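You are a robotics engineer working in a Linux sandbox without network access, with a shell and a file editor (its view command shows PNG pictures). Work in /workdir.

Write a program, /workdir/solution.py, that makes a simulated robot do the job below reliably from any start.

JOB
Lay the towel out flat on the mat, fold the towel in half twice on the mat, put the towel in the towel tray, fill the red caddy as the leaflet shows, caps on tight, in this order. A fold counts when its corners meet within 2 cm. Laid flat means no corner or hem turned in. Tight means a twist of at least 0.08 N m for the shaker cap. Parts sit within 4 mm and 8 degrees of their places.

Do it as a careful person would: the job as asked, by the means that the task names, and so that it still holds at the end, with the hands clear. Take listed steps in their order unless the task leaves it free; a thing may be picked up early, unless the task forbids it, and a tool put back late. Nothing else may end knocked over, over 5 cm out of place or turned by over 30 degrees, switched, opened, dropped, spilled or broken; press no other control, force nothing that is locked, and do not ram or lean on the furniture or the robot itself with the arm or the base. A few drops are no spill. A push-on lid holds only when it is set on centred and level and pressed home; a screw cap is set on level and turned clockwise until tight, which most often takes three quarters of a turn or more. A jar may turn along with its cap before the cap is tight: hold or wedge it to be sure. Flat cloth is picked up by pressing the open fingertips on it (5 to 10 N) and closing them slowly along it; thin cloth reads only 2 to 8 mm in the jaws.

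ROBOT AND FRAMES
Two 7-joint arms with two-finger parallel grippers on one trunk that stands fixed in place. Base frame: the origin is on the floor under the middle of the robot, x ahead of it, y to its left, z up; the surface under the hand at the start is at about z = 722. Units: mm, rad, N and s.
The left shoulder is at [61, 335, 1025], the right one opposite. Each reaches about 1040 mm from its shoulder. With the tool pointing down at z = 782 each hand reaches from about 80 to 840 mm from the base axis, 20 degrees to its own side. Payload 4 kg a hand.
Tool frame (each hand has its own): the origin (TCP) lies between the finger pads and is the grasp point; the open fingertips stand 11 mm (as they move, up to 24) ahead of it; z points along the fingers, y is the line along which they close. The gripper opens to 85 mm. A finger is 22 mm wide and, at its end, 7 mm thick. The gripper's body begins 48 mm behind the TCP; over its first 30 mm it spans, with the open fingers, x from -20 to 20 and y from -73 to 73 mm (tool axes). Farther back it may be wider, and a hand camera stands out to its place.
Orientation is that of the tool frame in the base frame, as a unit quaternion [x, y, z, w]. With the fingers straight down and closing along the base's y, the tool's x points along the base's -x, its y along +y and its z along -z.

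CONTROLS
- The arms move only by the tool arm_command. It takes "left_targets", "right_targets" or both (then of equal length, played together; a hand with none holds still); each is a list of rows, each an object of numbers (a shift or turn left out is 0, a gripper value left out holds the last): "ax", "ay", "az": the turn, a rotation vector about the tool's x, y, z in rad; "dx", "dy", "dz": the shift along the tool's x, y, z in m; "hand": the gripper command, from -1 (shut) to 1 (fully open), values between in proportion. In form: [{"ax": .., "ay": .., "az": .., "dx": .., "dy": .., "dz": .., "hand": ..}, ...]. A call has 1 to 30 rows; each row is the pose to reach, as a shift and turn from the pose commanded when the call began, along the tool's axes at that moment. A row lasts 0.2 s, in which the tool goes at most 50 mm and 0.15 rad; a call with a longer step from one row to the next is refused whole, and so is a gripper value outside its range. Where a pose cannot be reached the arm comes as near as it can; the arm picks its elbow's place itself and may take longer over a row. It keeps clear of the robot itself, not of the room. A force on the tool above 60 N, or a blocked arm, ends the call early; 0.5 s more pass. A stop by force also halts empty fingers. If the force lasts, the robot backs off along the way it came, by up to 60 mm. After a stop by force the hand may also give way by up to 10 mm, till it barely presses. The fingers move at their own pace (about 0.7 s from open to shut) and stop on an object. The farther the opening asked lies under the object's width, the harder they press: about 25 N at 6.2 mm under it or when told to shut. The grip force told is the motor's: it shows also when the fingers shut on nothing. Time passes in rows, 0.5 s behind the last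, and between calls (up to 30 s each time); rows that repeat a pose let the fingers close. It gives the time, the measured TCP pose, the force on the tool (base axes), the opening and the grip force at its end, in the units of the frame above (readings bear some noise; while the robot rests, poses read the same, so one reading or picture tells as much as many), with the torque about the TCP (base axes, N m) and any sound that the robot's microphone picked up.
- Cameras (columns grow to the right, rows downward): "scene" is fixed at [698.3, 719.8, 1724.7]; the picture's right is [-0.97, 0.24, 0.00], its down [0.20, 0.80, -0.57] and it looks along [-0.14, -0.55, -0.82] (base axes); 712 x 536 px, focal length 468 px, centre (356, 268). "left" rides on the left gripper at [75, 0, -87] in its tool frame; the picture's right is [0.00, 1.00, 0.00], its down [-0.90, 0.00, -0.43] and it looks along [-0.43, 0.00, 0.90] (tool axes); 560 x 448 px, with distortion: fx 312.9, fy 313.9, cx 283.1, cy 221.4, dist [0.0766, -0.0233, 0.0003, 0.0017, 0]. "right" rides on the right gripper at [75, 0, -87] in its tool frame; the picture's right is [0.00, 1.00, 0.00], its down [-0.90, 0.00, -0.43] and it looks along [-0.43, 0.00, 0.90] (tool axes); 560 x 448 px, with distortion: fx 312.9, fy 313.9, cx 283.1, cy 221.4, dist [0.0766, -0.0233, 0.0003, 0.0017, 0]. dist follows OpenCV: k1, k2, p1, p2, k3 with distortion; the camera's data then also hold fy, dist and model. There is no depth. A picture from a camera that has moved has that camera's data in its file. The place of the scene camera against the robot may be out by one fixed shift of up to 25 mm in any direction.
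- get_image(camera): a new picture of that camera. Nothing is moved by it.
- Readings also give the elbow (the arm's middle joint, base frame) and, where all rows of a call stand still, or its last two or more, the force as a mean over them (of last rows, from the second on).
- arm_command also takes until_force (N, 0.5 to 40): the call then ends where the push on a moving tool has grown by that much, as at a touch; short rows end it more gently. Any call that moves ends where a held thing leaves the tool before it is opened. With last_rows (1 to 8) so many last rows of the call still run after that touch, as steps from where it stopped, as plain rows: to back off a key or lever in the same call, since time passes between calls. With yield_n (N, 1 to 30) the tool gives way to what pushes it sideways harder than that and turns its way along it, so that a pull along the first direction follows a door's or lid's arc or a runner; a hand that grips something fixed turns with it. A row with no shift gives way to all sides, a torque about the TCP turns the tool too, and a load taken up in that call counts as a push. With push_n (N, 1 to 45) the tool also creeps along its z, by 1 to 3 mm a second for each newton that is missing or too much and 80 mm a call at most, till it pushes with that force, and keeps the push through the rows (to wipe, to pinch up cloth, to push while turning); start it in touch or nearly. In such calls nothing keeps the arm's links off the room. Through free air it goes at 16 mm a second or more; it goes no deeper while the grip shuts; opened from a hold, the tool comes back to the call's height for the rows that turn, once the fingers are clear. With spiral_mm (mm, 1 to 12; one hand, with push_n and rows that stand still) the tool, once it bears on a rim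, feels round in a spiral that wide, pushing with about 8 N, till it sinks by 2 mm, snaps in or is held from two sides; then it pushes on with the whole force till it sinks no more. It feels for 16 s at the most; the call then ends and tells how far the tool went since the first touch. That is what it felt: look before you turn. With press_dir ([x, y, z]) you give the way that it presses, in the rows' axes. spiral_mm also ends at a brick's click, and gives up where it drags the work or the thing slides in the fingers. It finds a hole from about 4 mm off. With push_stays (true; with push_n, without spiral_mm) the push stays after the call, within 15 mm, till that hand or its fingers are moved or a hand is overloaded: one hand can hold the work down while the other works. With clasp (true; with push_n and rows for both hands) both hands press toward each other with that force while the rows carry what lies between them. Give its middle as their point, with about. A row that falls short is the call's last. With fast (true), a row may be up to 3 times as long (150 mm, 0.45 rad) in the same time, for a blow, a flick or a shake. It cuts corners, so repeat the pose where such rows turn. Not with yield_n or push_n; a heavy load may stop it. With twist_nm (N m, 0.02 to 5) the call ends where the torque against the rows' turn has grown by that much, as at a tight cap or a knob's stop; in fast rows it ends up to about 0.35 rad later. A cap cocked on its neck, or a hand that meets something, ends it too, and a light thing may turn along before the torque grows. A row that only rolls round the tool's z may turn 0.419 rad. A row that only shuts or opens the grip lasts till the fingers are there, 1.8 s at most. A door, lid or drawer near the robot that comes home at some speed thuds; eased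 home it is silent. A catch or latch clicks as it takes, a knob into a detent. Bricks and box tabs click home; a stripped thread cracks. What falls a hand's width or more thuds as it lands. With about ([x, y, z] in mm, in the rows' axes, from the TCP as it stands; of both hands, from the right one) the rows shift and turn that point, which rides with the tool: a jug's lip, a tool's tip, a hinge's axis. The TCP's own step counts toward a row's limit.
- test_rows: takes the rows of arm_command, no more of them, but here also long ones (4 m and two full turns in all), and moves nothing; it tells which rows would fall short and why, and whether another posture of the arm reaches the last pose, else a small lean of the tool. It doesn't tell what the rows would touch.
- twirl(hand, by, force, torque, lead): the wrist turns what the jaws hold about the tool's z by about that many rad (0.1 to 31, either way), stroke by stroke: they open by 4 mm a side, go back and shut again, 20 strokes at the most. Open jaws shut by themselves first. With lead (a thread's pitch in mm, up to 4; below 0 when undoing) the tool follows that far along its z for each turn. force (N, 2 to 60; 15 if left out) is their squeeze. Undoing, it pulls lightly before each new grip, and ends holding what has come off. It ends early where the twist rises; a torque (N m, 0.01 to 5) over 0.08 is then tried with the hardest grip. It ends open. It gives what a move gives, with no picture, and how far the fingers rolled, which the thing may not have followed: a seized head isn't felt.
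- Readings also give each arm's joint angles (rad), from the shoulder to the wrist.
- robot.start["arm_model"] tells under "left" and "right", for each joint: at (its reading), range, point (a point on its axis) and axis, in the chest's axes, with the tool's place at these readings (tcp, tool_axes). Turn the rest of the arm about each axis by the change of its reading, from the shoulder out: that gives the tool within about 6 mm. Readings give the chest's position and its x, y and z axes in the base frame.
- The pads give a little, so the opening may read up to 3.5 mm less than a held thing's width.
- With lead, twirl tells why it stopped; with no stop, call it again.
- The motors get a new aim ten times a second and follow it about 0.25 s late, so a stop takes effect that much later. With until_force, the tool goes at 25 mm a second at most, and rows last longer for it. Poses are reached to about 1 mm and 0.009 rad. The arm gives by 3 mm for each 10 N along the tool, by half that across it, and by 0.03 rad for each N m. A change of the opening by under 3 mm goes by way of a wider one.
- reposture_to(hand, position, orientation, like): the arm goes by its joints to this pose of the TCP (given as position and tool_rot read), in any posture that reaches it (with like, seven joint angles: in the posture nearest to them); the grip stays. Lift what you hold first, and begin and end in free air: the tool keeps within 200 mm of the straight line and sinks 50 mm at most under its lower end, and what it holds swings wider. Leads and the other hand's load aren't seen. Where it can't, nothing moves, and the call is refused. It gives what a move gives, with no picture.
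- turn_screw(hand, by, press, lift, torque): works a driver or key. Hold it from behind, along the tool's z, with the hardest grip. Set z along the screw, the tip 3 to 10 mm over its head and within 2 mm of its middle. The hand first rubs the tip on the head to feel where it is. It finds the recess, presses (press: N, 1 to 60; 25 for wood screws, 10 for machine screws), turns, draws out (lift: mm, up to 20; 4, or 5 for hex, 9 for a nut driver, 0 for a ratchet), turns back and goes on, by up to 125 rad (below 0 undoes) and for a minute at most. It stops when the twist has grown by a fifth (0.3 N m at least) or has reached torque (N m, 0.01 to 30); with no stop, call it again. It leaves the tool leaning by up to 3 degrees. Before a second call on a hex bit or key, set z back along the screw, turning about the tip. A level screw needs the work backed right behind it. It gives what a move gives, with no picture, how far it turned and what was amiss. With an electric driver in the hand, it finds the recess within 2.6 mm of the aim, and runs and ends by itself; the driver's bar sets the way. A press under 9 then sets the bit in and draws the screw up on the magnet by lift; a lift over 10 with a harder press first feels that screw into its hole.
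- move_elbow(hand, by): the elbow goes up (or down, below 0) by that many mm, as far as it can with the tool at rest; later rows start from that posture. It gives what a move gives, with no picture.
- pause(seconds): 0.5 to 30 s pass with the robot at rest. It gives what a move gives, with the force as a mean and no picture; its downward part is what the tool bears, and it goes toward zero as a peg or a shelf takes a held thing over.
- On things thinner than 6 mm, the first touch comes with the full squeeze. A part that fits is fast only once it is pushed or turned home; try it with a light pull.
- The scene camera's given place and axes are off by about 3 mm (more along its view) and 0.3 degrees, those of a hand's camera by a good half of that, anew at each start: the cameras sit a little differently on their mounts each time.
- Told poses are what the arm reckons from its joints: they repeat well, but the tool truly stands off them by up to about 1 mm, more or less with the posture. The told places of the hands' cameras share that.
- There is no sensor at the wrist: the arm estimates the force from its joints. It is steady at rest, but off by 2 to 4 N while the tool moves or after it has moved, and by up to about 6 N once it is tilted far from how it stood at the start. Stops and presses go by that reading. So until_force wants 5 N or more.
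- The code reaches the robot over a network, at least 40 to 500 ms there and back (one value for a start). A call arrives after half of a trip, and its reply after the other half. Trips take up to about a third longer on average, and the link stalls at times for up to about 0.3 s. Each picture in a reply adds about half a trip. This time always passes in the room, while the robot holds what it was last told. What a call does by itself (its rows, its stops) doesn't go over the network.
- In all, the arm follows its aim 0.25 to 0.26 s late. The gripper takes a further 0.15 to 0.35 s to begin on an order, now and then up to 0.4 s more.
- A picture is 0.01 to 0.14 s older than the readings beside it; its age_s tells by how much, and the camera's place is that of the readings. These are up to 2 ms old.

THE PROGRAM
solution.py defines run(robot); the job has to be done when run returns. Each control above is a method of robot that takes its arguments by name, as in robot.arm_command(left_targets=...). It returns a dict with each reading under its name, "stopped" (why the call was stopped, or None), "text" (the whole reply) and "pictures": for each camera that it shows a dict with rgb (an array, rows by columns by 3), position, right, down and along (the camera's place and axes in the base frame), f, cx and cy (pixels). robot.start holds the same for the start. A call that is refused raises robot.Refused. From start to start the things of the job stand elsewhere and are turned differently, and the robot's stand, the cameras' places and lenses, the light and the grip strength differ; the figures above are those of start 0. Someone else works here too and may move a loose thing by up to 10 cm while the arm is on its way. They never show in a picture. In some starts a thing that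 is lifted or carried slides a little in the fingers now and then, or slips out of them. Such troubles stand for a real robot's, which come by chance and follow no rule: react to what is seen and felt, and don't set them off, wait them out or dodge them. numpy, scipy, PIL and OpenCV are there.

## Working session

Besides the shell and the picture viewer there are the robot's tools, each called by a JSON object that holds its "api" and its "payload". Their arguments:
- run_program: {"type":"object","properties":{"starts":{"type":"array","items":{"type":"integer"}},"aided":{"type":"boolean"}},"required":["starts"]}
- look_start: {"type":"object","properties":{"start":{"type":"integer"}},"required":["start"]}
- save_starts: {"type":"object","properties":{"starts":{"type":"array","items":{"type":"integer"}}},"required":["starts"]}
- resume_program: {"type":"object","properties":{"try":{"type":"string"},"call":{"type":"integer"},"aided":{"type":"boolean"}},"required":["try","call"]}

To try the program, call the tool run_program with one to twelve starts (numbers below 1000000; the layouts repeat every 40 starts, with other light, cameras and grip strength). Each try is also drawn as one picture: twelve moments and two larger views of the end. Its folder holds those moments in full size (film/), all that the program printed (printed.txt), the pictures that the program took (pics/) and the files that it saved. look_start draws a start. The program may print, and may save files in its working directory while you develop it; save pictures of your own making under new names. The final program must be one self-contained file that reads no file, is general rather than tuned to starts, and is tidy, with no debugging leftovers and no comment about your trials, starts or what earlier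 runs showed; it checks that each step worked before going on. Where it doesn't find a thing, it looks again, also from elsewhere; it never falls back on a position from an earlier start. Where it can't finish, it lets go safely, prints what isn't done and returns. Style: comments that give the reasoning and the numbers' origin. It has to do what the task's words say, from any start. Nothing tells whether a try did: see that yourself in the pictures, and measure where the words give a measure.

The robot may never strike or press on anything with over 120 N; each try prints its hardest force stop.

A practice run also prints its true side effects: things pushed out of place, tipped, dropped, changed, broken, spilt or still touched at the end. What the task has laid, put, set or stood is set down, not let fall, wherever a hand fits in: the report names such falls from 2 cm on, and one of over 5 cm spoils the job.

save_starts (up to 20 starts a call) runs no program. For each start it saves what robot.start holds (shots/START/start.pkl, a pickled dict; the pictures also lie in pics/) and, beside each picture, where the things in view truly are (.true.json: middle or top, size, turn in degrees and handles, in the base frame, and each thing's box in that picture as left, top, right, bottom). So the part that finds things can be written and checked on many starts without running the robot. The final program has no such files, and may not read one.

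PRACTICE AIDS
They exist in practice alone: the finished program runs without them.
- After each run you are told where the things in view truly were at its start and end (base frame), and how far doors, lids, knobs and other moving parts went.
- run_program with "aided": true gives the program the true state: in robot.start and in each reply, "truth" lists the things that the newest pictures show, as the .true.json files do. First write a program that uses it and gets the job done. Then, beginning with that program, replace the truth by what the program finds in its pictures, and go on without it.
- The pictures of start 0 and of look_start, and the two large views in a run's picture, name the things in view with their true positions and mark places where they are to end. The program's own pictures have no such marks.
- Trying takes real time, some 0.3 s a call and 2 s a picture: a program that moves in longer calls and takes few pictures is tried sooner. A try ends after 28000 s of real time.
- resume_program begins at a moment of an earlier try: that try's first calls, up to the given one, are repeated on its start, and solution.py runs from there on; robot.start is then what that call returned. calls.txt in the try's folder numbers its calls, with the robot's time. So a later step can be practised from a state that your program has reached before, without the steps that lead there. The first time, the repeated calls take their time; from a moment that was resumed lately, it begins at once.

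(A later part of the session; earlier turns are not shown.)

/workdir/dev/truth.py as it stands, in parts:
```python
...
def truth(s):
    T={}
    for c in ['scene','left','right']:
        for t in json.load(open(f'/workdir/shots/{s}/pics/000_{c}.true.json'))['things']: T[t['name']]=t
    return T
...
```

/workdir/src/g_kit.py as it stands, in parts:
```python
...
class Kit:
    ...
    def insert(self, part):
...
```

```bash
cd /workdir && cat src/g_kit.py dev/kdbg.py dev/f2.py dev/lib.py dev/sum.sh dev/mk.sh dev/show.py
```

```text
# How far above its foot each part is gripped: as high as its straight wall allows, so that the
# fingers stay above the pocket.
GRIP_HEIGHT = {TAPE: 0.0, ABSORBER: 41.0, EYEWASH: 41.0, BAG_ROLL: 50.0, GLOVES: 44.0, TUBE: 46.0,
               SHAKER_CAP: 0.0, DUST_CAP: 0.0}
PAD = 11.0              # the grip point lies this far behind the fingertips
CARRY_Z = TABLE_Z + 112.0   # a carried part's lowest point clears the capped bottles by 2 cm
ROOM = 7.0              # the open fingers stand this far off each side of a part


class Lost(Exception):
    """The part isn't where it was taken to be; it has to be looked for again."""


def tips_ahead(opening):
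    """The fingers swing on 57 mm links, so their tips come forward as they close."""
    return FINGERTIP - 13.0 * (opening / FULL_OPEN) ** 2.6


def hand_clearance(pos, rot, opening, points):
    """The least distance from the points to the hand, taken as boxes round the fingertips, the
    fingers, the body and the camera."""
    local = (points - pos) @ rot
    boxes = (((-11.0, -opening / 2 - 9.0, -12.0), (11.0, opening / 2 + 9.0, tips_ahead(opening))),
             ((-20.0, -opening / 2 - 30.0, -48.0), (20.0, opening / 2 + 30.0, -12.0)),
             ((-36.0, -73.0, -200.0), (36.0, 73.0, -48.0)), ((30.0, -35.0, -125.0), (100.0, 35.0, -65.0)))
    return min(np.linalg.norm(np.maximum(np.maximum(low - local, local - high), 0.0), axis=1).min() for low, high in boxes)


class Kit:
    """Finds the parts and fills the caddy. All of it lies on the left, so the left hand works alone."""

    def __init__(self, arms, mat):
        self.arms, self.mat, self.kin = arms, mat, arms.kin["left"]
        self.caddy = None
        self.loose = {}         # part: (centre, orientation)
        self.filled = []
        self.held = None        # the held part's centre and orientation in the tool frame
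        self.low, self.high = mat + (-290.0, -MAT_SIZE[1] / 2), mat + (320.0, 620.0)

    # Looking.

    def past_mat(self, xy):
        """How far a place lies outside the mat; below 0 inside."""
        return np.max(np.abs(xy[..., :2] - self.mat) - MAT_SIZE / 2, axis=-1)

    def floor(self, xy):
        return MAT_Z if self.past_mat(xy) < 0.0 else TABLE_Z

    def scan(self, rows=(440.0, 130.0)):
        """Pictures all over the left of the table; finds the caddy and every part not yet in it."""
        arms, views = self.arms, []
        spots = [(x, y) for k, y in enumerate(rows) for x in (-170.0, 20.0, 200.0)[::(-1) ** k]]
        for spot in spots:
            arms.travel({"left": arms.look_pose("left", at(self.mat + spot, MAT_Z), 450.0)}, {"left": FULL_OPEN})
            views.append(arms.look("left"))
        self.caddy = find_caddy(views, self.filled) or self.caddy
        self.loose = self.find_parts(views, [p for p in PARTS if p not in self.filled], grid(self.low, self.high, 5.0))

    def find_parts(self, views, wanted, places):
        """The surest finds come first and claim their ground, since a bottle's label alone looks like a cap."""
        found = {}
        taken = [(self.seat(p)[0], p.radius) for p in self.filled]
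        for upright, least in ((True, 0.55), (False, 0.5), (True, 0.3)):
            while True:
                free = places
                for centre, radius in taken:
                    free = free[np.linalg.norm(free - centre[:2], axis=1) > radius + 8.0]
                finds = sorted(((*p.search(views, free, TABLE_Z + 1.0, upright), p) for p in wanted if p not in found),
                               key=lambda find: -find[0])
                finds = [find for find in finds if find[0] > least]
                clash = False
                for _, centre, rot, part in finds:
                    if any(norm((centre - c)[:2]) < r + 7.0 for c, r in taken):
                        clash = True
                    else:
                        found[part] = (centre, rot)
                        taken.append((centre, part.radius))
                if not clash:
                    break
        return found

    def overhead(self, point, distance, rot, rows=(90.0, 200.0)):
        """The TCP's place from which the camera, at this orientation of the tool, sees a point as
        nearly from above as these picture rows allow."""
        place, axes, focal, middle = self.arms.mount["left"]
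        down = axes @ rot.T @ -UP
        row = np.clip(middle + focal * down[1] / max(down[2], 0.1), *rows)
        return point - rot @ (place + unit(axes[2] + axes[1] * (row - middle) / focal) * distance)

    def calibrate(self):
        """The camera sits 1 to 4 mm off its told place, which is more than the pockets forgive."""
        arms, views = self.arms, []
        middle = self.caddy[0] + UP * CADDY_TOP
        for side, distance, row in ((-1.45, 270.0, 130.0), (0.0, 190.0, 130.0), (0.0, 290.0, 210.0), (1.45, 270.0, 130.0)):
            rot = tool(angle_of(middle - self.kin.shoulder) + side)
            pos = self.overhead(middle, distance, rot, (row, row))
            if self.kin.reaches(pos, rot):
                arms.travel({"left": (pos, rot)}, {"left": FULL_OPEN})
                views.append(View(arms.picture("left")))
        pose = find_caddy(views[:1], self.filled) or self.caddy
        pose, share, error = fit_caddy(views, pose, self.filled, calibrate=True)
        if share < 0.75 or len(views) < 3:
            return False
        self.caddy, arms.camera_error["left"] = pose, error
        return True

    def look_at_caddy(self, rot):
        """Fits the caddy anew, also with a part in the hand. Returns how far it has moved."""
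        arms, before = self.arms, self.caddy
        for distance in (290.0, 430.0):
            pos = self.overhead(before[0] + UP * CADDY_TOP, distance, rot, (100.0, 110.0))
            arms.travel({"left": (pos, rot) if self.kin.reaches(pos, rot) else arms.look_pose("left", before[0], distance, row=100.0)})
            view = arms.look("left")
            view.last_row = 195.0 if self.held else view.last_row
            pose, share, _ = fit_caddy([view], before, self.filled)
            pose = pose if share > 0.6 else find_caddy([view], self.filled)
            if pose:
                self.caddy = pose
                return norm(pose[0] - before[0]) + 100.0 * norm(rotvec_of(pose[1] @ before[1].T))
        raise Lost("the caddy isn't where it was")

    def seat(self, part):
        """Centre and orientation of a part in its place in the caddy."""
        pos, rot = self.caddy
        if part in BOTTLE_OF:       # the cap's top is 2 mm thick
            local = at(PLACES[BOTTLE_OF[part]], CADDY_FLOOR + BOTTLE_OF[part].height + 2.0 - part.height / 2)
        else:
            local = at(PLACES[part], CADDY_FLOOR + part.height / 2)
        return pos + rot @ local, rot

    # Planning.

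    def obstacles(self, but=()):
        """Points on the caddy and the parts."""
        poses = {**self.loose, **{p: self.seat(p) for p in self.filled}}
        clouds = [centre + part.vertices @ rot.T for part, (centre, rot) in poses.items() if part not in but]
        clouds += [centre + part.points[::2] @ rot.T for part, (centre, rot) in poses.items() if part not in but]
        tops = [np.c_[g, np.full(len(g), z)] for low, high, z in BLOCKS for g in [grid(low, np.add(high, 0.1), 6.0)]]
        return np.vstack(clouds + [self.caddy[0] + np.vstack(tops) @ self.caddy[1].T])

    def holds_of(self, part, centre, rot, leans, points):
        """The ways to hold a part that rests at this pose, as (cost, lean, width, TCP, orientation). The fingers
        close level and across the part, and may lean about that line."""
        upright = rot[2, 2] > 0.7
        if not upright:
            yaws = angle_of(rot[:, 2]) + vec(0.0, np.pi)
        elif part.box:
            yaws = angle_of(rot[:, 1]) + np.arange(4) * np.pi / 2
        else:
            yaws = np.arange(24) * np.pi / 12 + angle_of(self.caddy[1][:, 0])
        floor = centre[2] + (part.vertices @ rot[2]).min()
        holds = []
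        for lean, yaw in itertools.product(leans, yaws):
            now = tool(yaw, heading(yaw) * lean)
            width = np.ptp(part.vertices @ rot.T @ now[:, 1])
            point = centre + rot[:, 2] * (max(GRIP_HEIGHT[part], 0.0 if upright else part.height / 2) - part.height / 2)
            # The lower corner of a fingertip, 22 mm wide, stays 2.5 mm above the table.
            point[2] = max(point[2], floor + 2.5 + PAD * np.cos(lean) + 11.0 * abs(np.sin(lean)))
            pos = point - now[:, 2] * (tips_ahead(width) - PAD)
            if self.kin.reaches(pos, now, 0.15) and self.kin.reaches(pos + UP * 115.0, now, 0.15):
                gap = hand_clearance(pos, now, width + 2 * ROOM, points)
                aside = abs(wrap(yaw - angle_of(centre - self.kin.shoulder)))
                if gap > 1.0 and aside < 2.4:
                    holds.append((3.0 * abs(lean) + 0.2 * aside ** 2 + 0.25 * max(14.0 - gap, 0.0) + 0.1 * width,
                                  lean, width, pos, now))
        return sorted(holds, key=lambda hold: hold[0])

    def plan(self, part, goal, leans):
        """The best pair of a hold where the part is and one at the goal that are the same hold of the
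        part: (TCP, orientation) of the first and the orientation of the second. None if there is none."""
        centre, rot = self.loose[part]
        points = self.obstacles([part, BOTTLE_OF.get(part)] if goal[0][2] > TABLE_Z + 60.0 else [part])
        pairs = []
        for cost, lean, width, pos, now in self.holds_of(part, centre, rot, leans, self.obstacles([part])):
            if rot[2, 2] < 0.7:     # standing it up swings the hand by a right angle
                lean += np.sign(now[:, 0] @ at(rot[:, 2], 0.0)) * np.pi / 2
            if -0.61 < lean < 1.2 and all(abs(lean - pair[1]) > 0.01 or abs(width - pair[2]) > 5.0 for pair in pairs):
                pairs.append((cost, lean, width, pos, now))
        pairs = [(cost + end[0], pos, now, end[4]) for cost, lean, width, pos, now in pairs
                 for end in self.holds_of(part, *goal, [lean], points) if abs(end[2] - width) < 5.0]
        return min(pairs, key=lambda pair: pair[0])[1:] if pairs else None

    def free_spots(self, part, least_y):
        """Places on level ground with room for the fingers all round, the handiest first."""
        spots = grid((self.low[0] + 55.0, least_y), self.high - 80.0, 15.0)
        spots = spots[np.abs(self.past_mat(spots)) > part.radius + 14.0]
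        points = np.vstack([self.obstacles([part])[::3, :2], self.avoid])
        gaps = np.array([np.linalg.norm(points - spot, axis=1).min() for spot in spots]) - part.radius
        reach = np.linalg.norm(spots - self.kin.shoulder[:2], axis=1)
        cost = 6.0 * np.maximum(75.0 - gaps, 0.0) + np.abs(reach - 560.0) + 0.3 * np.linalg.norm(spots - self.loose[part][0][:2], axis=1)
        return [spots[i] for i in np.argsort(cost) if gaps[i] > 25.0][:12]

    avoid = np.zeros((0, 2))

    # Handling.

    def sight(self, part, rot, distance):
        """Looks at a loose part from above and notes its pose. Returns how far it has moved."""
        arms, (centre, turned) = self.arms, self.loose[part]
        pos = self.overhead(centre, distance, rot)
        arms.travel({"left": (pos, rot) if self.kin.reaches(pos, rot) else arms.look_pose("left", centre, distance)}, {"left": FULL_OPEN})
        view = arms.look("left")
        likeness, found, now = part.search([view], grid(centre[:2] - 16.0, centre[:2] + 16.1, 4.0), self.floor(centre), turned[2, 2] > 0.7)
        if likeness < 0.25:
            found, now = centre, turned
        found, now, share = part.refine([view], found, now)
        if share < 0.55:
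            raise Lost("the %s isn't where it was" % part.name)
        self.loose[part] = (found, now)
        return norm(found - centre)

    def pick(self, part, goal, leans):
        """Takes a part so that it can be put at the goal. Returns the tool's orientation there."""
        arms = self.arms
        plan = self.plan(part, goal, leans)
        if plan:
            self.sight(part, plan[1], 220.0)
            plan = self.plan(part, goal, leans)
        if not plan:
            return None
        pos, rot, end = plan
        centre, turned = self.loose[part]
        width = np.ptp(part.vertices @ turned.T @ rot[:, 1])
        above = pos + UP * max(centre[2] + (part.vertices @ turned[2]).max() + 45.0 - pos[2], 60.0)
        arms.travel({"left": (at(pos, max(above[2], TABLE_Z + 125.0)), rot)})
        # Someone may have moved it meanwhile.
        if part.likeness([arms.look("left")], centre[None], turned)[0] < 0.2:
            raise Lost("the %s has moved" % part.name)
        arms.move("left", above, grip=width + 2 * ROOM)
        if not arms.move("left", pos, step=6.0, until_force=9.0):
            arms.move("left", above + UP * 30.0)
            raise Lost("the fingers met something beside the %s" % part.name)
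        arms.grip("left", 0.0)
        if not -5.0 < arms.width("left") - width < 2.5:
            self.let_go(width)
            raise Lost("the fingers missed the %s" % part.name)
        pos, rot = arms.pose("left")
        # The closing fingers have pushed it to their middle.
        self.held = (rot.T @ (centre - pos) * (1.0, 0.0, 1.0), width)
        del self.loose[part]
        self.carry(part, at(pos, pos[2] + CARRY_Z - TABLE_Z), rot)
        return end

    def carry(self, part, pos, rot):
        self.arms.travel({"left": (pos, rot)})
        if self.arms.width("left") < self.held[1] - 6.0:
            self.held = None
            raise Lost("the %s slipped out of the fingers" % part.name)

    def let_go(self, width):
        arms = self.arms
        arms.grip("left", width + 9.0)
        arms.move("left", at(arms.pos("left"), max(arms.pos("left")[2] + 45.0, TABLE_Z + 125.0)))
        self.held = None

    def lower(self, part, centre, rot, clear):
        """Brings the held part over `centre` and lowers it till it bears. Returns how far above
        that place it stopped."""
        arms = self.arms
        pos = centre - rot @ self.held[0]
        self.carry(part, at(pos, max(pos[2] + CARRY_Z - centre[2] + part.height / 2, pos[2] + clear)), rot)
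        self.carry(part, pos + UP * clear, rot)
        self.hook(part, centre, rot)
        arms.move("left", pos - UP * 5.0, step=2.5, until_force=6.0)
        return arms.pos("left")[2] - pos[2]

    def set_aside(self, part, least_y):
        """Stands a part upright on a free spot."""
        for spot in self.free_spots(part, least_y):
            yaw = angle_of(spot - self.kin.shoulder[:2]) + np.pi / 2
            goal = (at(spot, self.floor(spot) + part.height / 2), turn(UP * yaw))
            rot = self.pick(part, goal, np.arange(-0.4, 1.11, 0.1))
            if rot is not None:
                self.lower(part, goal[0], rot, 14.0)
                self.let_go(self.held[1])
                self.loose[part] = goal
                return
        raise Failed("the hand can't take the %s where it is" % part.name)

    def fetch(self, part, leans):
        """Takes a part for its place. One that lies, leans on the mat's edge or is too far for that
        hold is first stood on a better spot."""
        for _ in range(3):
            centre, rot = self.loose[part]
            if rot[2, 2] > 0.7 and abs(self.past_mat(centre)) > part.radius + 5.0:
                end = self.pick(part, self.seat(part), leans)
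                if end is not None:
                    return end
            self.set_aside(part, self.mat[1] - 60.0)
        raise Failed("the hand can't bring the %s to its place" % part.name)

    def insert(self, part):
        arms = self.arms
        rot = self.fetch(part, np.arange(-0.4, 0.41, 0.1))
        self.look_at_caddy(rot)
        depth = 28.0 if part is TAPE else 20.0
        high = self.lower(part, self.seat(part)[0], rot, depth + 10.0)
        for search in ({}, {"spiral_mm": 3.0}):
          if high > 5.0:
            arms.play({"left": [arms.pose("left")] * 6}, push_n=10.0, press_dir=(rot.T @ -UP).tolist(), **search)
            high = arms.pos("left")[2] - (self.seat(part)[0] - rot @ self.held[0])[2]
        self.let_go(self.held[1])
        self.filled.append(part)
        return high
import json,traceback
_TOWEL[0]=False
trace(Kit,'sight','calibrate','look_at_caddy','lower','set_aside','insert')
def true_local(name):
    c=TRUTH['spill kit caddy']; t=TRUTH[name]; u=heading(np.radians(c['yaw'])); d=vec(*t['centre'][:2])-c['centre'][:2]
    return R1([d@u,d@left_of(u),t['foot_top_z'][0]-c['centre'][2]+16,t['tilt'],t['yaw']])
def start_kit(robot):
    A=Arms(robot)
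    for t in robot.start.get('truth') or []: TRUTH[t['name']]=t
    K=Kit(A,vec(*TRUTH['mat']['top'][:2]))
    A.travel({'right':(vec(430,-430,1080),tool(0.0))})
    return A,K
def scan(K):
    K.scan(); log('R scan',{p.name[:5]:(round(norm(c[:2]-TRUTH[p.name]['centre'][:2])) if p.name in TRUTH else -1,round(r[2,2])) for p,(c,r) in K.loose.items()})
def run(robot):
    try: body(robot)
    except Exception: log('R EXC',traceback.format_exc()[-500:])
META=[]
def khook(self,part,centre,rot):
    A=self.arms; A.picture('left'); p,R=A.pose('left')
    META.append(dict(n=_N[0],part=part.name,pos=p.tolist(),rot=R.tolist(),held=self.held[0].tolist(),goal=centre.tolist(),err=A.camera_error['left'].tolist(),caddy=[self.caddy[0].tolist(),self.caddy[1].tolist()],filled=[q.name for q in self.filled],truth=TRUTH.get(part.name)))
    json.dump(META,open('meta.json','w'))
Kit.hook=khook
def tr(*names):
    return [(n[:5],true_local(n)) for n in names]
def txt(r): return [l for l in r['text'].split('\n') if not re.match(r'(left|right|time|chest)[_ :]',l)]
import re
def attempt(K,f,part):
    for k in range(3):
        try:
            if part not in K.loose: log('R missing',part.name); return
            return f(part)
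        except Lost as e: log('R lost',e); scan(K)
        except Failed as e: log('R failed',e); return
def body(robot):
    A,K=start_kit(robot); scan(K); log('R cal',K.calibrate(),R1(A.camera_error['left']))
    variant=int(robot.start['pictures']['scene']['position'][0]*10)%2
    def ins(part):
        h=K.insert(part); A.picture('left'); log('R in',part.name[:6],round(h,1),true_local(part.name))
    for part in PARTS[:6]: attempt(K,ins,part)
    def state(w,cap):
        A.picture('left'); log('R',w,'z',round(A.pos('left')[2]-z0[0],1),'F',R0(A.force('left')),'Tz',A.last['left_torque'][2],true_local(cap.name),true_local(BOTTLE_OF[cap].name)[3:],txt(A.last))
    z0=[0]
    def cap(part):
        rot=K.fetch(part,[0.0]); K.look_at_caddy(rot); z0[0]=(K.seat(part)[0]-rot@K.held[0])[2]
        K.lower(part,K.seat(part)[0],rot,24.0); state('touch',part)
        if part is DUST_CAP:
            for f in (10,20,30): A.play({'left':[A.pose('left')]*8},push_n=f); state('push%d'%f,part)
        elif variant==0:
            for k in range(3):
                A.last=robot.twirl(hand='left',by=4.0,force=20,torque=0.12,lead=3.0); state('twirl',part)
        else:
            for k in range(5):
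                p,R=A.pose('left'); A.play({'left':[(p,R)]*3+[(p,R@turn([0,0,0.2*i])) for i in range(1,9)]},push_n=12,twist_nm=0.15); state('turn',part)
                A.grip('left',45); A.play({'left':A.line('left',A.pos('left'),R)}); A.grip('left',0)
        K.let_go(K.held[1]); K.filled.append(part); state('end',part)
    for part in PARTS[6:]: attempt(K,cap,part)
    A.travel({'left':A.look_pose('left',K.caddy[0],400)}); A.picture('left')
import sys,glob,json,os,re;sys.path.insert(0,'/workdir/dev')
exec(''.join(open(f).read() for f in sorted(glob.glob('/workdir/src/[a-y]_*.py'))))
from truth import truth,start,ITEMS
from mont import mont
def pics(run): return [f for f in sorted(glob.glob(f'/workdir/runs/{run}/pics/*.png')) if not os.path.basename(f).startswith('000')]
def load(f):
    p=json.load(open(f[:-4]+'.json')); p['rgb']=cv2.imread(f)[...,::-1]; return View(p)
def bgr(v): return np.ascontiguousarray(v.rgb[...,::-1].astype(np.uint8))
def dot(im,p,c=(0,0,255),r=4): cv2.circle(im,(int(round(p[0])),int(round(p[1]))),r,c,1)
def R0(v): return np.round(np.asarray(v,float)).astype(int).tolist()
def R1(v): return np.round(np.asarray(v,float),1).tolist()
def logpics(run):
    """[(file, truth corners or None, previous log line)]"""
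    L=open(f'/workdir/runs/{run}/log.txt').read().split('\n'); fs=pics(run); out=[]
    for i,l in enumerate(L):
        if l.startswith('  pic'):
            m=re.search(r'T (\[\[.*\]\])',l); out.append([None,np.array(eval(m.group(1)),float) if m else None,L[i-1]])
    for o,f in zip(out,fs[-len(out):]): o[0]=f
    return out
def dataset(n='019'):
    out={}
    for d in sorted(glob.glob(f'/workdir/runs/{n}_*')):
        run=d.split('/')[-1]; M=json.load(open(d+'/meta.json')); fs=pics(run)[-len(M['meta']):]
        out[int(run.split('start')[1])]=([dict(m,file=f) for m,f in zip(M['meta'],fs)],M['truth'])
    return out
def before(run,key,n=1):
    """files of the n pictures taken last before each log line matching key"""
    L=open(f'/workdir/runs/{run}/log.txt').read().split('\n'); fs=pics(run); tot=sum(l.startswith('  pic') for l in L); fs=fs[-tot:]; k=-1; out=[]
    for l in L:
        if l.startswith('  pic'): k+=1
        if re.search(key,l): out+=fs[max(k-n+1,0):k+1]
    return out
def runs(n): return [d.split('/')[-1] for d in sorted(glob.glob(f'/workdir/runs/{n}_*'))]
PAL=np.array([(0,0,0),(255,255,255),(0,0,255),(0,128,255),(0,255,255),(0,200,0),(180,180,0),(255,60,0),(200,0,150)],np.uint8)
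cd /workdir; date; n=${2:-$(ls runs | tail -1 | cut -d_ -f1)}; for d in runs/${n}_*; do echo "== ${d#runs/} $(grep -o '^  \[[0-9|]*\]' $d/log.txt | tail -1) $(grep -c reposture $d/log.txt)rp $(grep -c 'out of reach' $d/log.txt)oor"; grep -E "${1:-^R}" $d/log.txt | cut -c1-${3:-150} | sed 's/, /,/g'; done
cd /workdir; cat src/[a-y]_*.py dev/dbg.py "$@" > solution.py; python3 -m py_compile solution.py && echo built
import sys,glob,os;sys.path.insert(0,'/workdir/dev')
from mont import *
# usage: show.py out cols scale  rundir:sel ...   sel = python slice on pictures after 000, optional cam prefix
out,cols,sc=sys.argv[1],int(sys.argv[2]),float(sys.argv[3])
ims=[];lab=[]
for a in sys.argv[4:]:
    d,_,sel=a.partition('@')
    fs=[f for f in sorted(glob.glob(f'/workdir/runs/{d}/pics/*.png')) if not os.path.basename(f).startswith('000')]
    if sel:
        if sel[0]=='#': 
            want=sel[1:].split(','); fs=[f for w in want for f in fs if int(os.path.basename(f).split('_')[0])==int(w)]
        elif sel[0] in 'lrs': 
            fs=[f for f in fs if os.path.basename(f).split('_')[1][0]==sel[0]]; sel=sel[1:]
        if sel and sel[0]!='#': fs=eval(f'fs[{sel}]') if ':' in sel else [fs[int(i)] for i in sel.split(',')]
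    for f in fs:
        i=cv2.imread(f)
        if i.shape[1]!=560: i=cv2.resize(i,(560,422),interpolation=cv2.INTER_AREA)
        ims.append(i);lab.append(f.split('/')[-3][4:]+' '+os.path.basename(f)[:-4])
mont(ims,cols,'/workdir/dev/'+out,sc,lab)
```

View /workdir/start0/pics/000_scene.png

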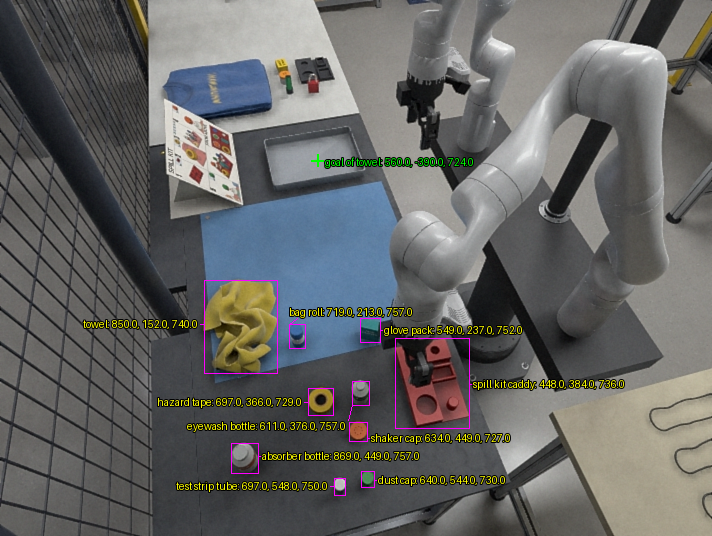

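```bash
cd /workdir && cat dev/mont.py dev/truth.py && bash dev/sum.sh '^R' 018 200 && ls runs/018_start0 runs/018_start0/film
```

```text
import cv2,numpy as np,sys
def mont(ims,cols,out,scale=1.0,labels=None):
    ims=[cv2.resize(i,None,fx=scale,fy=scale,interpolation=cv2.INTER_AREA if scale<1 else cv2.INTER_CUBIC) if scale!=1 else i.copy() for i in ims]
    h=max(i.shape[0] for i in ims);w=max(i.shape[1] for i in ims)
    rows=(len(ims)+cols-1)//cols
    M=np.zeros((rows*h,cols*w,3),np.uint8)
    for k,i in enumerate(ims):
        if i.ndim==2: i=cv2.cvtColor(i,cv2.COLOR_GRAY2BGR)
        if labels is not None: cv2.putText(i,str(labels[k]),(3,14),0,0.5,(0,255,255),1)
        M[k//cols*h:k//cols*h+i.shape[0],k%cols*w:k%cols*w+i.shape[1]]=i
    cv2.imwrite(out,M)
import json,pickle,numpy as np
def truth(s):
    T={}
    for c in ['scene','left','right']:
        for t in json.load(open(f'/workdir/shots/{s}/pics/000_{c}.true.json'))['things']: T[t['name']]=t
    return T
def start(s): return pickle.load(open(f'/workdir/shots/{s}/start.pkl','rb'))
ITEMS=['absorber bottle','eyewash bottle','bag roll','test strip tube','hazard tape','glove pack','shaker cap','dust cap']
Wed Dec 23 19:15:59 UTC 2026
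== 018_start0   [133|393] 1rp 2oor
R flat [3,4,1,1] [392,298,388,289] 0.954 0.98 733.0
R variant 0
== 018_start1   [96|278] 0rp 0oor
== 018_start10   [166|440] 2rp 5oor
R flat [3,2,3,5] [289,386,295,394] 0.95 0.97 733.0
R variant 1
R fold1 [3,16,380,381,384,385] open 0.29 top 764.0 [[0,0,723],[1,-3,724],[384,-30,723],[381,-14,723]]
== 018_start16   [240|528] 1rp 5oor
R flat [3,6,0,3] [382,295,391,285] 0.935 0.95 739.0
R flat [1,2,1,2] [390,283,382,296] 0.932 0.97 737.0
R flat [1,3,5,1] [282,385,296,390] 0.934 0.96 737.0
R variant 1
R fold1 [19,39,369,370,378,378] open 0.31 top 754.0 [[0,0,723],[-10,-38,724],[-378,-15,723],[-378,4,723]]
== 018_start18   [178|416] 2rp 2oor
R flat [2,5,4,4] [379,296,393,284] 0.933 0.98 736.0
R flat [2,6,4,2] [389,262,378,266] 0.86 0.9 748.0
== 018_start20   [177|458] 1rp 2oor
R flat [2,5,8,1] [384,298,388,289] 0.942 0.97 733.0
R flat [2,5,16,1] [391,287,388,241] 0.848 0.87 750.0
R flat [4,31,2,1] [384,324,410,186] 0.815 0.84 750.0
R variant 0
== 018_start21   [196|550] 1rp 2oor
R flat [3,6,21,64] [323,279,135,403] 0.499 0.52 764.0
R flat [16,3,5,9] [305,380,222,393] 0.841 0.87 757.0
R flat [4,9,1,7] [393,296,394,290] 0.959 0.99 733.0
R variant 1
== 018_start25   [245|609] 2rp 5oor
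R flat [1,2,3,2] [382,293,387,288] 0.931 0.97 736.0
R flat [7,16,2,1] [295,395,297,346] 0.904 0.94 739.0
R flat [5,4,2,10] [391,294,391,293] 0.955 0.99 731.0
R variant 1
R fold1 [10,21,390,393,396,398] open 0.51 top 749.0 [[0,0,723],[-2,-10,723],[396,-6,723],[390,14,723]]
== 018_start32   [141|339] 1rp 2oor
R flat [4,6,7,16] [368,269,400,244] 0.812 0.84 750.0
R flat [3,3,4,1] [386,290,398,293] 0.952 1.0 731.0
R variant 1
== 018_start33   [178|493] 2rp 2oor
R flat [6,3,5,3] [383,294,392,285] 0.935 0.97 730.0
R flat [1,3,20,5] [292,393,290,393] 0.944 0.97 743.0
R flat [3,3,4,6] [285,392,299,385] 0.942 0.97 735.0
R variant 1
== 018_start36   [221|548] 2rp 4oor
R flat [17,2,3,2] [286,383,296,390] 0.934 0.99 740.0
R flat [5,4,20,9] [302,386,266,392] 0.91 0.96 744.0
R flat [3,4,4,5] [387,294,392,291] 0.946 0.99 730.0
R variant 1
R fold1 [9,36,364,366,377,378] open 0.31 top 769.0 [[0,0,723],[10,-35,726],[374,-47,723],[376,-38,723]]
== 018_start7   [154|406] 1rp 2oor
R flat [2,6,4,2] [375,293,392,284] 0.922 0.97 733.0
R flat [1,15,3,1] [381,289,392,292] 0.935 0.98 730.0
runs/018_start0:
calls.txt
film
film.png
log.txt
pics
printed.txt
solution.py

runs/018_start0/film:
00_0s.png
01_11s.png
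02_25s.png
03_35s.png
04_48s.png
05_59s.png
06_72s.png
07_85s.png
08_101s.png
09_108s.png
10_124s.png
11_134s.png
```

```bash
cd /workdir && for f in e3 e4 e5 e6 e7 e8; do echo "--- $f"; cat dev/$f.py; done; for n in 010 011 012 013 014 015 016; do echo "== $n"; grep -v '^  \[' runs/${n}_start18/log.txt | cut -c1-170 | tail -8; done
```

```text
--- e3
def run(robot):
    A=Arms(robot)
    T=look(A,'left'); m=vec(*truth_of(robot.start,'mat')['top'])
    C=np.array(T['own_corners'])[:,:2]
    a=np.argmin(C[:,1]); nb=[(a+1)%4,(a+3)%4]; b=min(nb,key=lambda i:norm(C[i]-C[a])); d=[i for i in nb if i!=b][0]; c=(a+2)%4
    u=unit(C[b]-C[a]); v=unit(C[d]-C[a]); vb=unit(C[c]-C[b])
    pa=C[a]+u*34+v*13; pb=C[b]-u*34+vb*13
    pinch2(A,{'right':(pa,best(A,'right',pa,u),u),'left':(pb,best(A,'left',pb,u),-u)},w=50,pics=True)
    if min(A.width(h) for h in HANDS)<1: return
    W=norm(A.pos('left')-A.pos('right'))
    rel(A,(0,0,150))
    yc=m[1]-95
    g=lambda x,z,l:{h:(vec(x,yc+SIDE[h]*W/2,z),tool(0,(l,0))) for h in HANDS}
    x1=m[0]+150
    A.move_both(g(x1-400,1170,0.3)); look(A)
    W0=W; W+=70
    A.move_both(g(x1-400,1170,0.3),until_force=6,step=6); look(A)
    W=norm(A.pos('left')-A.pos('right')); log('W',W0,W); A.pause(0.5); log(A.force('left'),A.force('right')); W-=6
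    A.move_both(g(x1-470,1130,0.3)); look(A)
    S=[g(x1-400,1040,0.3),g(x1-90,790,0.3),g(x1,756,0.1)]
    A.play({h:A.route(h,[s[h] for s in S],30) for h in HANDS}); look(A)
    unpinch(A,{h:vec(0,SIDE[h]) for h in HANDS},50)
    for h in HANDS: A.picture(h)
    rel(A,(0,0,100))
    top(A,m)
--- e4
def run(robot):
    A=Arms(robot)
    T=look(A,'left'); m=vec(*truth_of(robot.start,'mat')['top'])
    nr,nl,fr,fl=sorted_corners(T)
    d=unit(fr-nl)
    S={'right':fr-d*18,'left':nl+d*60}
    R={'right':best(A,'right',S['right']+d*50,left_of(d)),'left':rtool(A,'left',S['left'])}
    A.move_both({h:(at(S[h],830),R[h]) for h in HANDS},{h:0 for h in HANDS})
    A.move_both({h:(at(S[h],750),R[h]) for h in HANDS})
    A.play({'left':[A.aim['left']]*10,'right':[A.aim['right']]*4+[(A.aim['right'][0]+at(d,0)*k*7,R['right']) for k in range(1,7)]},push_n=6)
    rel(A,(0,0,80))
    top(A,m)
--- e5
def run(robot):
    A=Arms(robot)
    T=look(A,'left'); m=vec(*truth_of(robot.start,'mat')['top'])
    nr,nl,fr,fl=sorted_corners(T)
    u=unit(nl-nr); v=vec(u[1],-u[0]); ins=3
    P={'right':nr+u*34+v*ins,'left':nl-u*34+v*ins}
    a=angle_of(v)
    R0=tool(a,v*0.2)
    pinch2(A,{h:(P[h],R0,-SIDE[h]*u) for h in HANDS},w=50,pics=True,follow=0.6)
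    S={h:A.aim[h][0] for h in HANDS}
    L=(fl-nl)@v-2*ins
    R1=tool(a,v*0.1)
    path={h:[(S[h]+at(v,0)*L*t+UP*(8*t+130*np.sin(np.pi*t)**0.8),R1) for t in np.linspace(0,1,16)[1:]] for h in HANDS}
    A.play({h:path[h][:8] for h in HANDS}); look(A)
    A.play({h:path[h][8:] for h in HANDS}); look(A); look(A,'left')
    A.grip(HANDS,30)
    look(A,'left')
    rel(A,(30,0,60))
    top(A,m)
--- e6
def run(robot):
    A=Arms(robot)
    T=look(A,'left'); m=vec(*truth_of(robot.start,'mat')['top'])
    nr,nl,fr,fl=sorted_corners(T)
    u=unit(nl-nr); v=vec(u[1],-u[0])
    zfold(A,nl,nr,v,395,vec(430,m[1]-95),vec(-1,0))
    top(A,m)
--- e7
def midfold(A,P,d,half,centre,spin,w=50,n=7,name=''):
    """P: hand->pinch point; d: unit, direction in which the hands travel when laying down (after spin)"""
    e=unit(P['left']-P['right']); ax=left_of(e)
    Rs={h:best(A,h,P[h],ax,prefer=angle_of(e*SIDE[h])) for h in HANDS}
    log({h:np.round(np.r_[yaw_and_lean(Rs[h])[0],yaw_and_lean(Rs[h])[1]],2) for h in HANDS})
    pinch2(A,{h:(P[h],Rs[h],vec(0,0)) for h in HANDS},w=w,n=n,follow=0,pics=True)
    W=norm(A.pos('left')-A.pos('right')); log('W',W)
    e2=heading(angle_of(e)+spin); mid=(P['left']+P['right'])/2
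    H=746+half-20
    def g(xy,z,f=1.0,lean=0.0,W=W+4):
        ee=heading(angle_of(e)+spin*f)
        return {h:(at(xy+ee*SIDE[h]*W/2,z),tool(yaw_and_lean(Rs[h])[0]+spin*f,-d*lean)) for h in HANDS}
    go=lambda S,step=35:A.play({h:A.route(h,[s[h] for s in S],step) for h in HANDS})
    go([g(mid,H+35,0)],30); look(A);look(A,'left');look(A,'right')
    end=centre+d*(half/2-10)
    A.move_both(g(end-d*(half+60),H+30),step=30); look(A)
    go([g(end-d*(half+10),H-15),g(end-d*60,775),g(end,752)],25); look(A);look(A,'left');look(A,'right')
    A.grip(HANDS,30); look(A,'left')
    A.move_both({h:(A.aim[h][0]-A.aim[h][1][:,2]*80,A.aim[h][1]) for h in HANDS})
def run(robot):
    A=Arms(robot)
    T=look(A,'left'); m=vec(*truth_of(robot.start,'mat')['top'])
    nr,nl,fr,fl=sorted_corners(T)
    ml,mr=(nl+fl)/2,(nr+fr)/2; e=unit(ml-mr)
    midfold(A,{'left':ml-e*14,'right':mr+e*14},vec(1,0),197,vec(m[0]-60,m[1]-95),0.0)
    top(A,m)
--- e8
def run(robot):
    A=Arms(robot)
    T=look(A,'left'); m=vec(*truth_of(robot.start,'mat')['top'])
    A.move('left',vec(400,100,1000),tool(1.5))
    P={'left':vec(415+16,-96),'right':vec(600-18,-90)}
    midfold(A,P,vec(0,1),147,vec(510,m[1]-95),0.0,w=60)
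    top(A,m)
== 010
towel left [[395, -261, 723], [620, -72, 723], [418, 220, 723], [609, 39, 723]] 0.51 747.0
towel scene [[484, -180, 1133], [485, -5, 1137], [487, 34, 799], [476, -233, 814]] 0.17 1164.0
towel scene [[387, -182, 1100], [388, -5, 1104], [417, 39, 778], [396, -230, 788]] 0.18 1130.0
towel scene [[470, -181, 1022], [471, -4, 1025], [433, 47, 723], [418, -228, 725]] 0.2 1052.0
towel scene [[716, -180, 749], [715, -3, 751], [428, 59, 723], [417, -226, 727]] 0.63 779.0
towel scene [[756, -188, 723], [754, 4, 723], [424, 64, 723], [414, -226, 727]] 0.74 759.0
towel left [[751, -236, 724], [758, 49, 723], [424, 65, 723], [414, -226, 727]] 0.82 756.0
== 011
towel left [[395, -261, 723], [620, -72, 723], [418, 220, 723], [609, 39, 723]] 0.51 747.0
towel scene [[368, -178, 1127], [375, -6, 1132], [340, 46, 799], [341, -228, 813]] 0.16 1160.0
towel scene [[367, -194, 1127], [375, 11, 1132], [341, 43, 796], [341, -239, 813]] 0.14 1161.0
W 166.86359698867818 197.11648840216284
[ 0.7 -1.7  0.5] [-1.   3.4  0.4]
towel scene [[297, -191, 1089], [304, 10, 1097], [251, 50, 761], [255, -233, 775]] 0.17 1125.0
towel scene [[758, -204, 723], [767, 19, 723], [377, 53, 723], [392, -243, 727]] 0.92 747.0
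towel left [[757, -232, 723], [772, 42, 723], [378, 52, 723], [392, -243, 727]] 0.95 745.0
== 012
towel left [[757, -232, 723], [772, 42, 723], [378, 52, 723], [392, -243, 727]] 0.95 745.0
towel left [[792, -255, 725], [777, 26, 723], [393, 42, 723], [409, -246, 727]] 0.91 737.0
== 013
towel left [[757, -232, 723], [772, 42, 723], [378, 52, 723], [392, -243, 727]] 0.95 745.0
towel scene [[767, -239, 723], [767, 44, 723], [577, 30, 840], [594, -206, 860]] 0.54 863.0
towel scene [[780, -242, 724], [775, 46, 723], [745, 36, 735], [773, -195, 739]] 0.46 745.0
towel left [[780, -242, 724], [775, 46, 723], [745, 36, 736], [773, -195, 739]] 0.46 746.0
towel left [[779, -246, 724], [775, 48, 723], [767, 63, 741], [778, -209, 738]] 0.47 745.0
towel left [[780, -246, 724], [775, 48, 723], [793, 63, 737], [833, -207, 733]] 0.54 746.0
== 014
towel left [[450, -257, 723], [452, 35, 728], [664, 19, 856], [665, -188, 854]] 0.65 884.0
towel right [[450, -257, 723], [452, 35, 728], [664, 19, 856], [665, -188, 854]] 0.65 884.0
landed [[ 450. -257.]
 [ 452.   35.]] [430. -90.]
towel scene [[432, -257, 723], [446, 38, 727], [455, -1, 724], [464, -217, 724]] 0.5 751.0
towel left [[432, -257, 723], [446, 38, 727], [455, -1, 724], [464, -217, 724]] 0.5 751.0
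towel right [[432, -257, 723], [446, 38, 727], [455, -1, 724], [464, -217, 724]] 0.5 751.0
towel left [[428, -255, 723], [446, 41, 726], [454, 25, 728], [463, -228, 724]] 0.51 751.0
== 015
towel left [[588, -230, 733], [579, 55, 749], [568, 47, 746], [562, -243, 766]] 0.07 946.0
towel right [[582, -230, 733], [580, 55, 749], [569, 47, 746], [557, -242, 767]] 0.07 946.0
towel scene [[405, -223, 732], [396, 61, 748], [389, 53, 744], [373, -236, 761]] 0.09 942.0
towel scene [[400, -233, 723], [404, 59, 726], [395, 42, 730], [434, -247, 730]] 0.5 756.0
towel left [[400, -233, 723], [404, 59, 726], [395, 42, 730], [434, -247, 730]] 0.5 755.0
towel right [[400, -233, 723], [404, 59, 726], [395, 42, 730], [434, -247, 730]] 0.5 755.0
towel left [[400, -233, 723], [404, 59, 726], [395, 42, 730], [434, -247, 730]] 0.51 741.0
towel left [[400, -233, 723], [404, 59, 726], [395, 42, 730], [434, -247, 730]] 0.52 738.0
== 016
towel left [[408, -97, 758], [426, -84, 729], [398, -83, 772], [422, -118, 765]] 0.08 904.0
towel right [[408, -95, 758], [426, -81, 730], [398, -81, 772], [422, -117, 765]] 0.08 904.0
towel scene [[411, -231, 754], [428, -228, 724], [401, -222, 767], [421, -252, 762]] 0.08 899.0
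towel scene [[413, -151, 723], [428, -120, 723], [404, -113, 723], [427, -146, 735]] 0.23 773.0
towel left [[413, -151, 723], [428, -120, 723], [404, -113, 723], [427, -146, 735]] 0.23 773.0
towel right [[413, -151, 723], [428, -120, 723], [404, -113, 723], [427, -146, 735]] 0.23 773.0
towel left [[413, -154, 723], [428, -122, 723], [404, -116, 723], [429, -151, 734]] 0.25 769.0
towel left [[413, -153, 723], [428, -122, 723], [404, -116, 723], [429, -151, 734]] 0.27 768.0
```

```bash
cd /workdir && cat runs/018_start10/log.txt | tail -62 | cut -c1-210; cat runs/018_start10/printed.txt | tail; python3 -c "
import sys;sys.path.insert(0,'dev')
from truth import *
print(truth(0)['towel'])"
```

```text
  [70|199] n9 l [550,176,1220]>[551,176,1216] w1.6 F[2,-4,-1] r [550,-344,1220]>[551,-342,1219] w1.2 F[0,4,3] {'until_force': 6.0} 
< tauten 510.91
< find_diagonal 510.91
> change_to_edge 510.91
  [72|206] n6 l [652,127,1000]>[651,128,995] w1.6 F[1,-2,0] r [652,-384,1000]>[652,-382,999] w1.2 F[0,2,2]  
  [75|213] n10 l [452,127,850]>[450,128,846] w1.6 F[0,-2,0] r [452,-384,850]>[452,-383,849] w1.2 F[0,2,1]  
  [77|219] n5 r [422,-218,765]>[422,-219,766] w1.2 F[-1,0,2]  
  [78|224] n1 r [422,-218,765]>[422,-219,765] w50.0 F[-1,-2,2]  
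  [80|230] n3 r [422,-218,895]>[422,-219,894] w50.0 F[-1,-1,1]  
  [85|243] n18 r [565,-58,920]>[566,-58,919] w84.8 F[-2,-1,0]  
  pic 12 right T [[521,-179,723],[433,-284,727],[571,-53,724],[449,133,861]] 0.38 869.0
  [86|251] n3 r [540,-29,809]>[540,-29,808] w50.0 F[-2,-2,0]  
  [87|256] n3 r [540,-29,748]>[541,-29,747] w50.0 F[-1,-1,1]  
  [91|271] n10 r [527,-8,748]>[529,-6,748] w11.2 F[0,-2,7] {'push_n': 7.0} 
  [92|278] n3 r [530,-10,859]>[529,-10,854] w11.2 F[-2,-3,0]  
< change_to_edge True
> draw_flat 1 {'left': 1.4, 'right': 0.0} 190
  [95|294] n11 l [380,6,1176]>[380,7,1172] w1.6 F[1,0,0] r [380,-172,1176]>[379,-172,1172] w11.2 F[-2,-1,1]  
> tauten 310.0
  [97|302] n10 l [380,72,1176]>[380,32,1173] w1.6 F[3,-3,0] r [380,-238,1176]>[378,-197,1172] w11.2 F[-2,3,1] {'until_force': 6.0} ["stopped in row 6 (left hand): the force on the tool changed by as much as was
< tauten 221.71
  [99|310] n4 l [268,27,1146]>[270,27,1145] w1.6 F[1,0,0] r [268,-194,1146]>[270,-194,1145] w11.2 F[-1,0,3]  
  [105|331] n23 l [738,27,749]>[737,31,747] w1.6 F[1,-3,0] r [738,-194,749]>[740,-199,749] w11.2 F[-1,2,0]  
  [108|341] n11 r [738,-221,749]>[740,-229,744] w54.0 F[-1,-1,4] {'push_n': 5.0} 
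  [109|346] n1 l [738,27,749]>[738,32,747] w50.0 F[0,2,2]  
  [111|350] n3 l [725,34,859]>[724,38,856] w50.0 F[0,0,1] r [740,-229,854]>[740,-228,852] w54.0 F[-1,-1,1]  
< draw_flat True
  [115|353] n11 r [509,-83,1176]>[512,-82,1175] w85.2 F[-2,0,1] l [430,246,1080]>[429,248,1080] w84.8 F[0,1,1]  
  pic 13 right T [[358,45,723],[360,-253,723],[753,-244,723],[749,44,728]] 0.97 733.0
R flat [3, 2, 3, 5] [289, 386, 295, 394] 0.95 0.97 733.0
R variant 1
> lift_middle {'left': [[360.2, 46.5], [361.1, -248.6]], 'right': [[754.6, -244.2], [746.1, 44.8]]}
  [123|362] n24 l [420,-100,874]>[421,-97,873] w84.8 F[0,2,0] r [692,-102,873]>[692,-100,872] w85.2 F[-1,-1,1]  
  reposture left [420, -100, 874] [0.386, 1.056, -1.04, 1.154, 0.712, 1.415, 1.836] > [0.386, 1.056, -1.04, 1.154, 0.712, 1.415, 1.836] False
  pic 14 left T [[358,45,723],[360,-253,723],[753,-244,723],[749,44,728]] 0.97 733.0
> edge_middle View [360.2, 46.5] [361.1, -248.6]
< edge_middle [[357.3, -103.7], np.float64(294.73)]
  pic 15 right T [[358,45,723],[360,-253,723],[753,-244,723],[749,44,728]] 0.97 733.0
> edge_middle View [754.6, -244.2] [746.1, 44.8]
< edge_middle [[749.6, -97.4], np.float64(294.09)]
  [126|366] n2 l [371,-104,809]>[371,-100,807] w50.0 F[0,1,1] r [736,-98,809]>[735,-97,808] w50.0 F[-2,-1,2]  
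  [128|370] n3 l [371,-104,748]>[371,-100,747] w50.0 F[0,0,0] r [736,-98,748]>[735,-98,746] w50.0 F[-2,-1,1]  
  [136|393] n10 l [371,-104,748]>[372,-102,748] w2.8 F[0,-2,7] r [736,-98,748]>[737,-97,748] w2.8 F[-3,1,7] {'push_n': 7.0} 
< lift_middle True
  [138|400] n6 l [370,-102,916]>[369,-100,912] w2.8 F[2,1,-1] r [736,-97,916]>[736,-96,909] w2.8 F[-4,-1,1]  
@ hanging
  pic 16 right T [[361,-102,755],[359,-104,754],[753,-101,760],[757,-94,768]] 0.08 902.0
  [141|409] n4 l [382,-219,921]>[373,-146,927] w2.8 F[2,0,-1] r [750,-219,921]>[743,-157,931] w2.8 F[-4,0,0]  ['left hand out of reach, : row 2 (row 2: the arm would meet the other arm; short by 14.0 mm and 0.0
  [143|415] n13 l [382,-39,762]>[375,-161,919] w2.8 F[2,1,-1] r [749,-39,762]>[745,-173,919] w2.8 F[-3,-1,1]  ['left hand out of reach, : row 1 (row 1: the arm would meet the other arm; short by 6.0 mm and 0.0 
@ laid
  pic 17 left T [[370,-160,762],[366,-161,760],[759,-168,767],[764,-162,776]] 0.07 910.0
  pic 18 right T [[370,-154,763],[366,-155,761],[759,-176,767],[764,-167,776]] 0.07 910.0
  [146|423] n1 l [375,-161,919]>[375,-161,919] w30.0 F[0,0,0] r [745,-173,919]>[745,-174,918] w29.6 F[-1,0,2]  
  [148|425] n2 l [375,-161,989]>[376,-161,989] w30.0 F[1,0,-1] r [744,-173,989]>[743,-175,965] w29.6 F[-3,-2,1]  ['right hand out of reach, : row 2 (row 2: joint 4 at its end (1 is at the shoulder); short by 22
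  [149|426] n3 l [376,-161,1059]>[375,-161,1058] w30.0 F[0,0,-1] r [685,-188,1035]>[685,-189,1035] w29.6 F[-2,-1,0]  
  [154|431] n23 r [522,-83,1176]>[522,-84,1176] w85.2 F[-1,-1,2] l [430,247,1080]>[427,247,1079] w85.2 F[-1,1,-2]  
  pic 19 right T [[344,-155,723],[345,-158,724],[728,-185,723],[725,-169,723]] 0.29 764.0
R fold1 [3, 16, 380, 381, 384, 385] open 0.29 top 764.0 [[0, 0, 723], [1, -3, 724], [384, -30, 723], [381, -14, 723]]
> lift_middle {'left': [[719.9, -127.5], [347.8, -124.1]], 'right': [[344.3, -216.9], [732.2, -203.6]]} 60
  [165|440] n13 l [520,-173,906]>[483,0,978] w85.2 F[2,-1,0] r [536,-151,914]>[531,-126,1015] w85.2 F[-3,-1,1]  ['left hand out of reach, : row 8 (row 8: the arm would meet the other arm; short by 12.0 mm and 0
  [166|440] n5 l [520,-173,906]>[482,-1,978] w85.2 F[0,0,1]  ['left hand out of reach, : row 1 (row 1: the arm would meet the other arm; short by 37.0 mm and 0.122 rad)']
  reposture left [520, -173, 906] [0.229, 0.791, -1.004, 1.241, 0.712, 1.468, -2.101] > [0.229, 0.791, -1.004, 1.241, 0.712, 1.468, -2.101] False
  File "solution.py", line 889, in g
    r=f(self,*a,**k); log('<',n,_short(r)); return r
  File "solution.py", line 800, in lift_middle
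    arms.travel({h: arms.look_pose(h, at((a + b) / 2, MAT_Z), max(0.75 * norm(b - a), 250.0), angle_of(outward[h]), 130.0)
    ~~~~~~~~~~~^^^^^^^^^^^^^^^^^^^^^^^^^^^^^^^^^^^^^^^^^^^^^^^^^^^^^^^^^^^^^^^^^^^^^^^^^^^^^^^^^^^^^^^^^^^^^^^^^^^^^^^^^^^
                 for h, (a, b) in edges.items()}, {h: FULL_OPEN for h in HANDS})
                 ^^^^^^^^^^^^^^^^^^^^^^^^^^^^^^^^^^^^^^^^^^^^^^^^^^^^^^^^^^^^^^^
  File "solution.py", line 290, in travel
    raise Failed("the %s hand can't get to %s" % (hand, np.round(pos)))
<run_path>.Failed: the left hand can't get to [ 520. -173.  906.]
{'name': 'towel', 'centre': [850.0, 152.0, 740.0], 'corners': [[914.0, 237.0, 735.0], [821.0, 263.0, 723.0], [760.0, 34.0, 733.0], [880.0, 15.0, 735.0]], 'top_z': 782.0, 'own_corners': [[795.0, 213.0, 723.0], [898.0, 227.0, 723.0], [889.0, 139.0, 754.0], [771.0, 48.0, 723.0]], 'lies_open': 0.3, 'box': [309, 346, 443, 424]}
```

```bash
cd /workdir && python3 dev/show.py a.png 4 0.7 013_start18@-1 014_start18@-1 015_start18@-4,-1 016_start18@-8,-7,-6,-5,-4,-3,-2,-1
```

```text
(no output)
```

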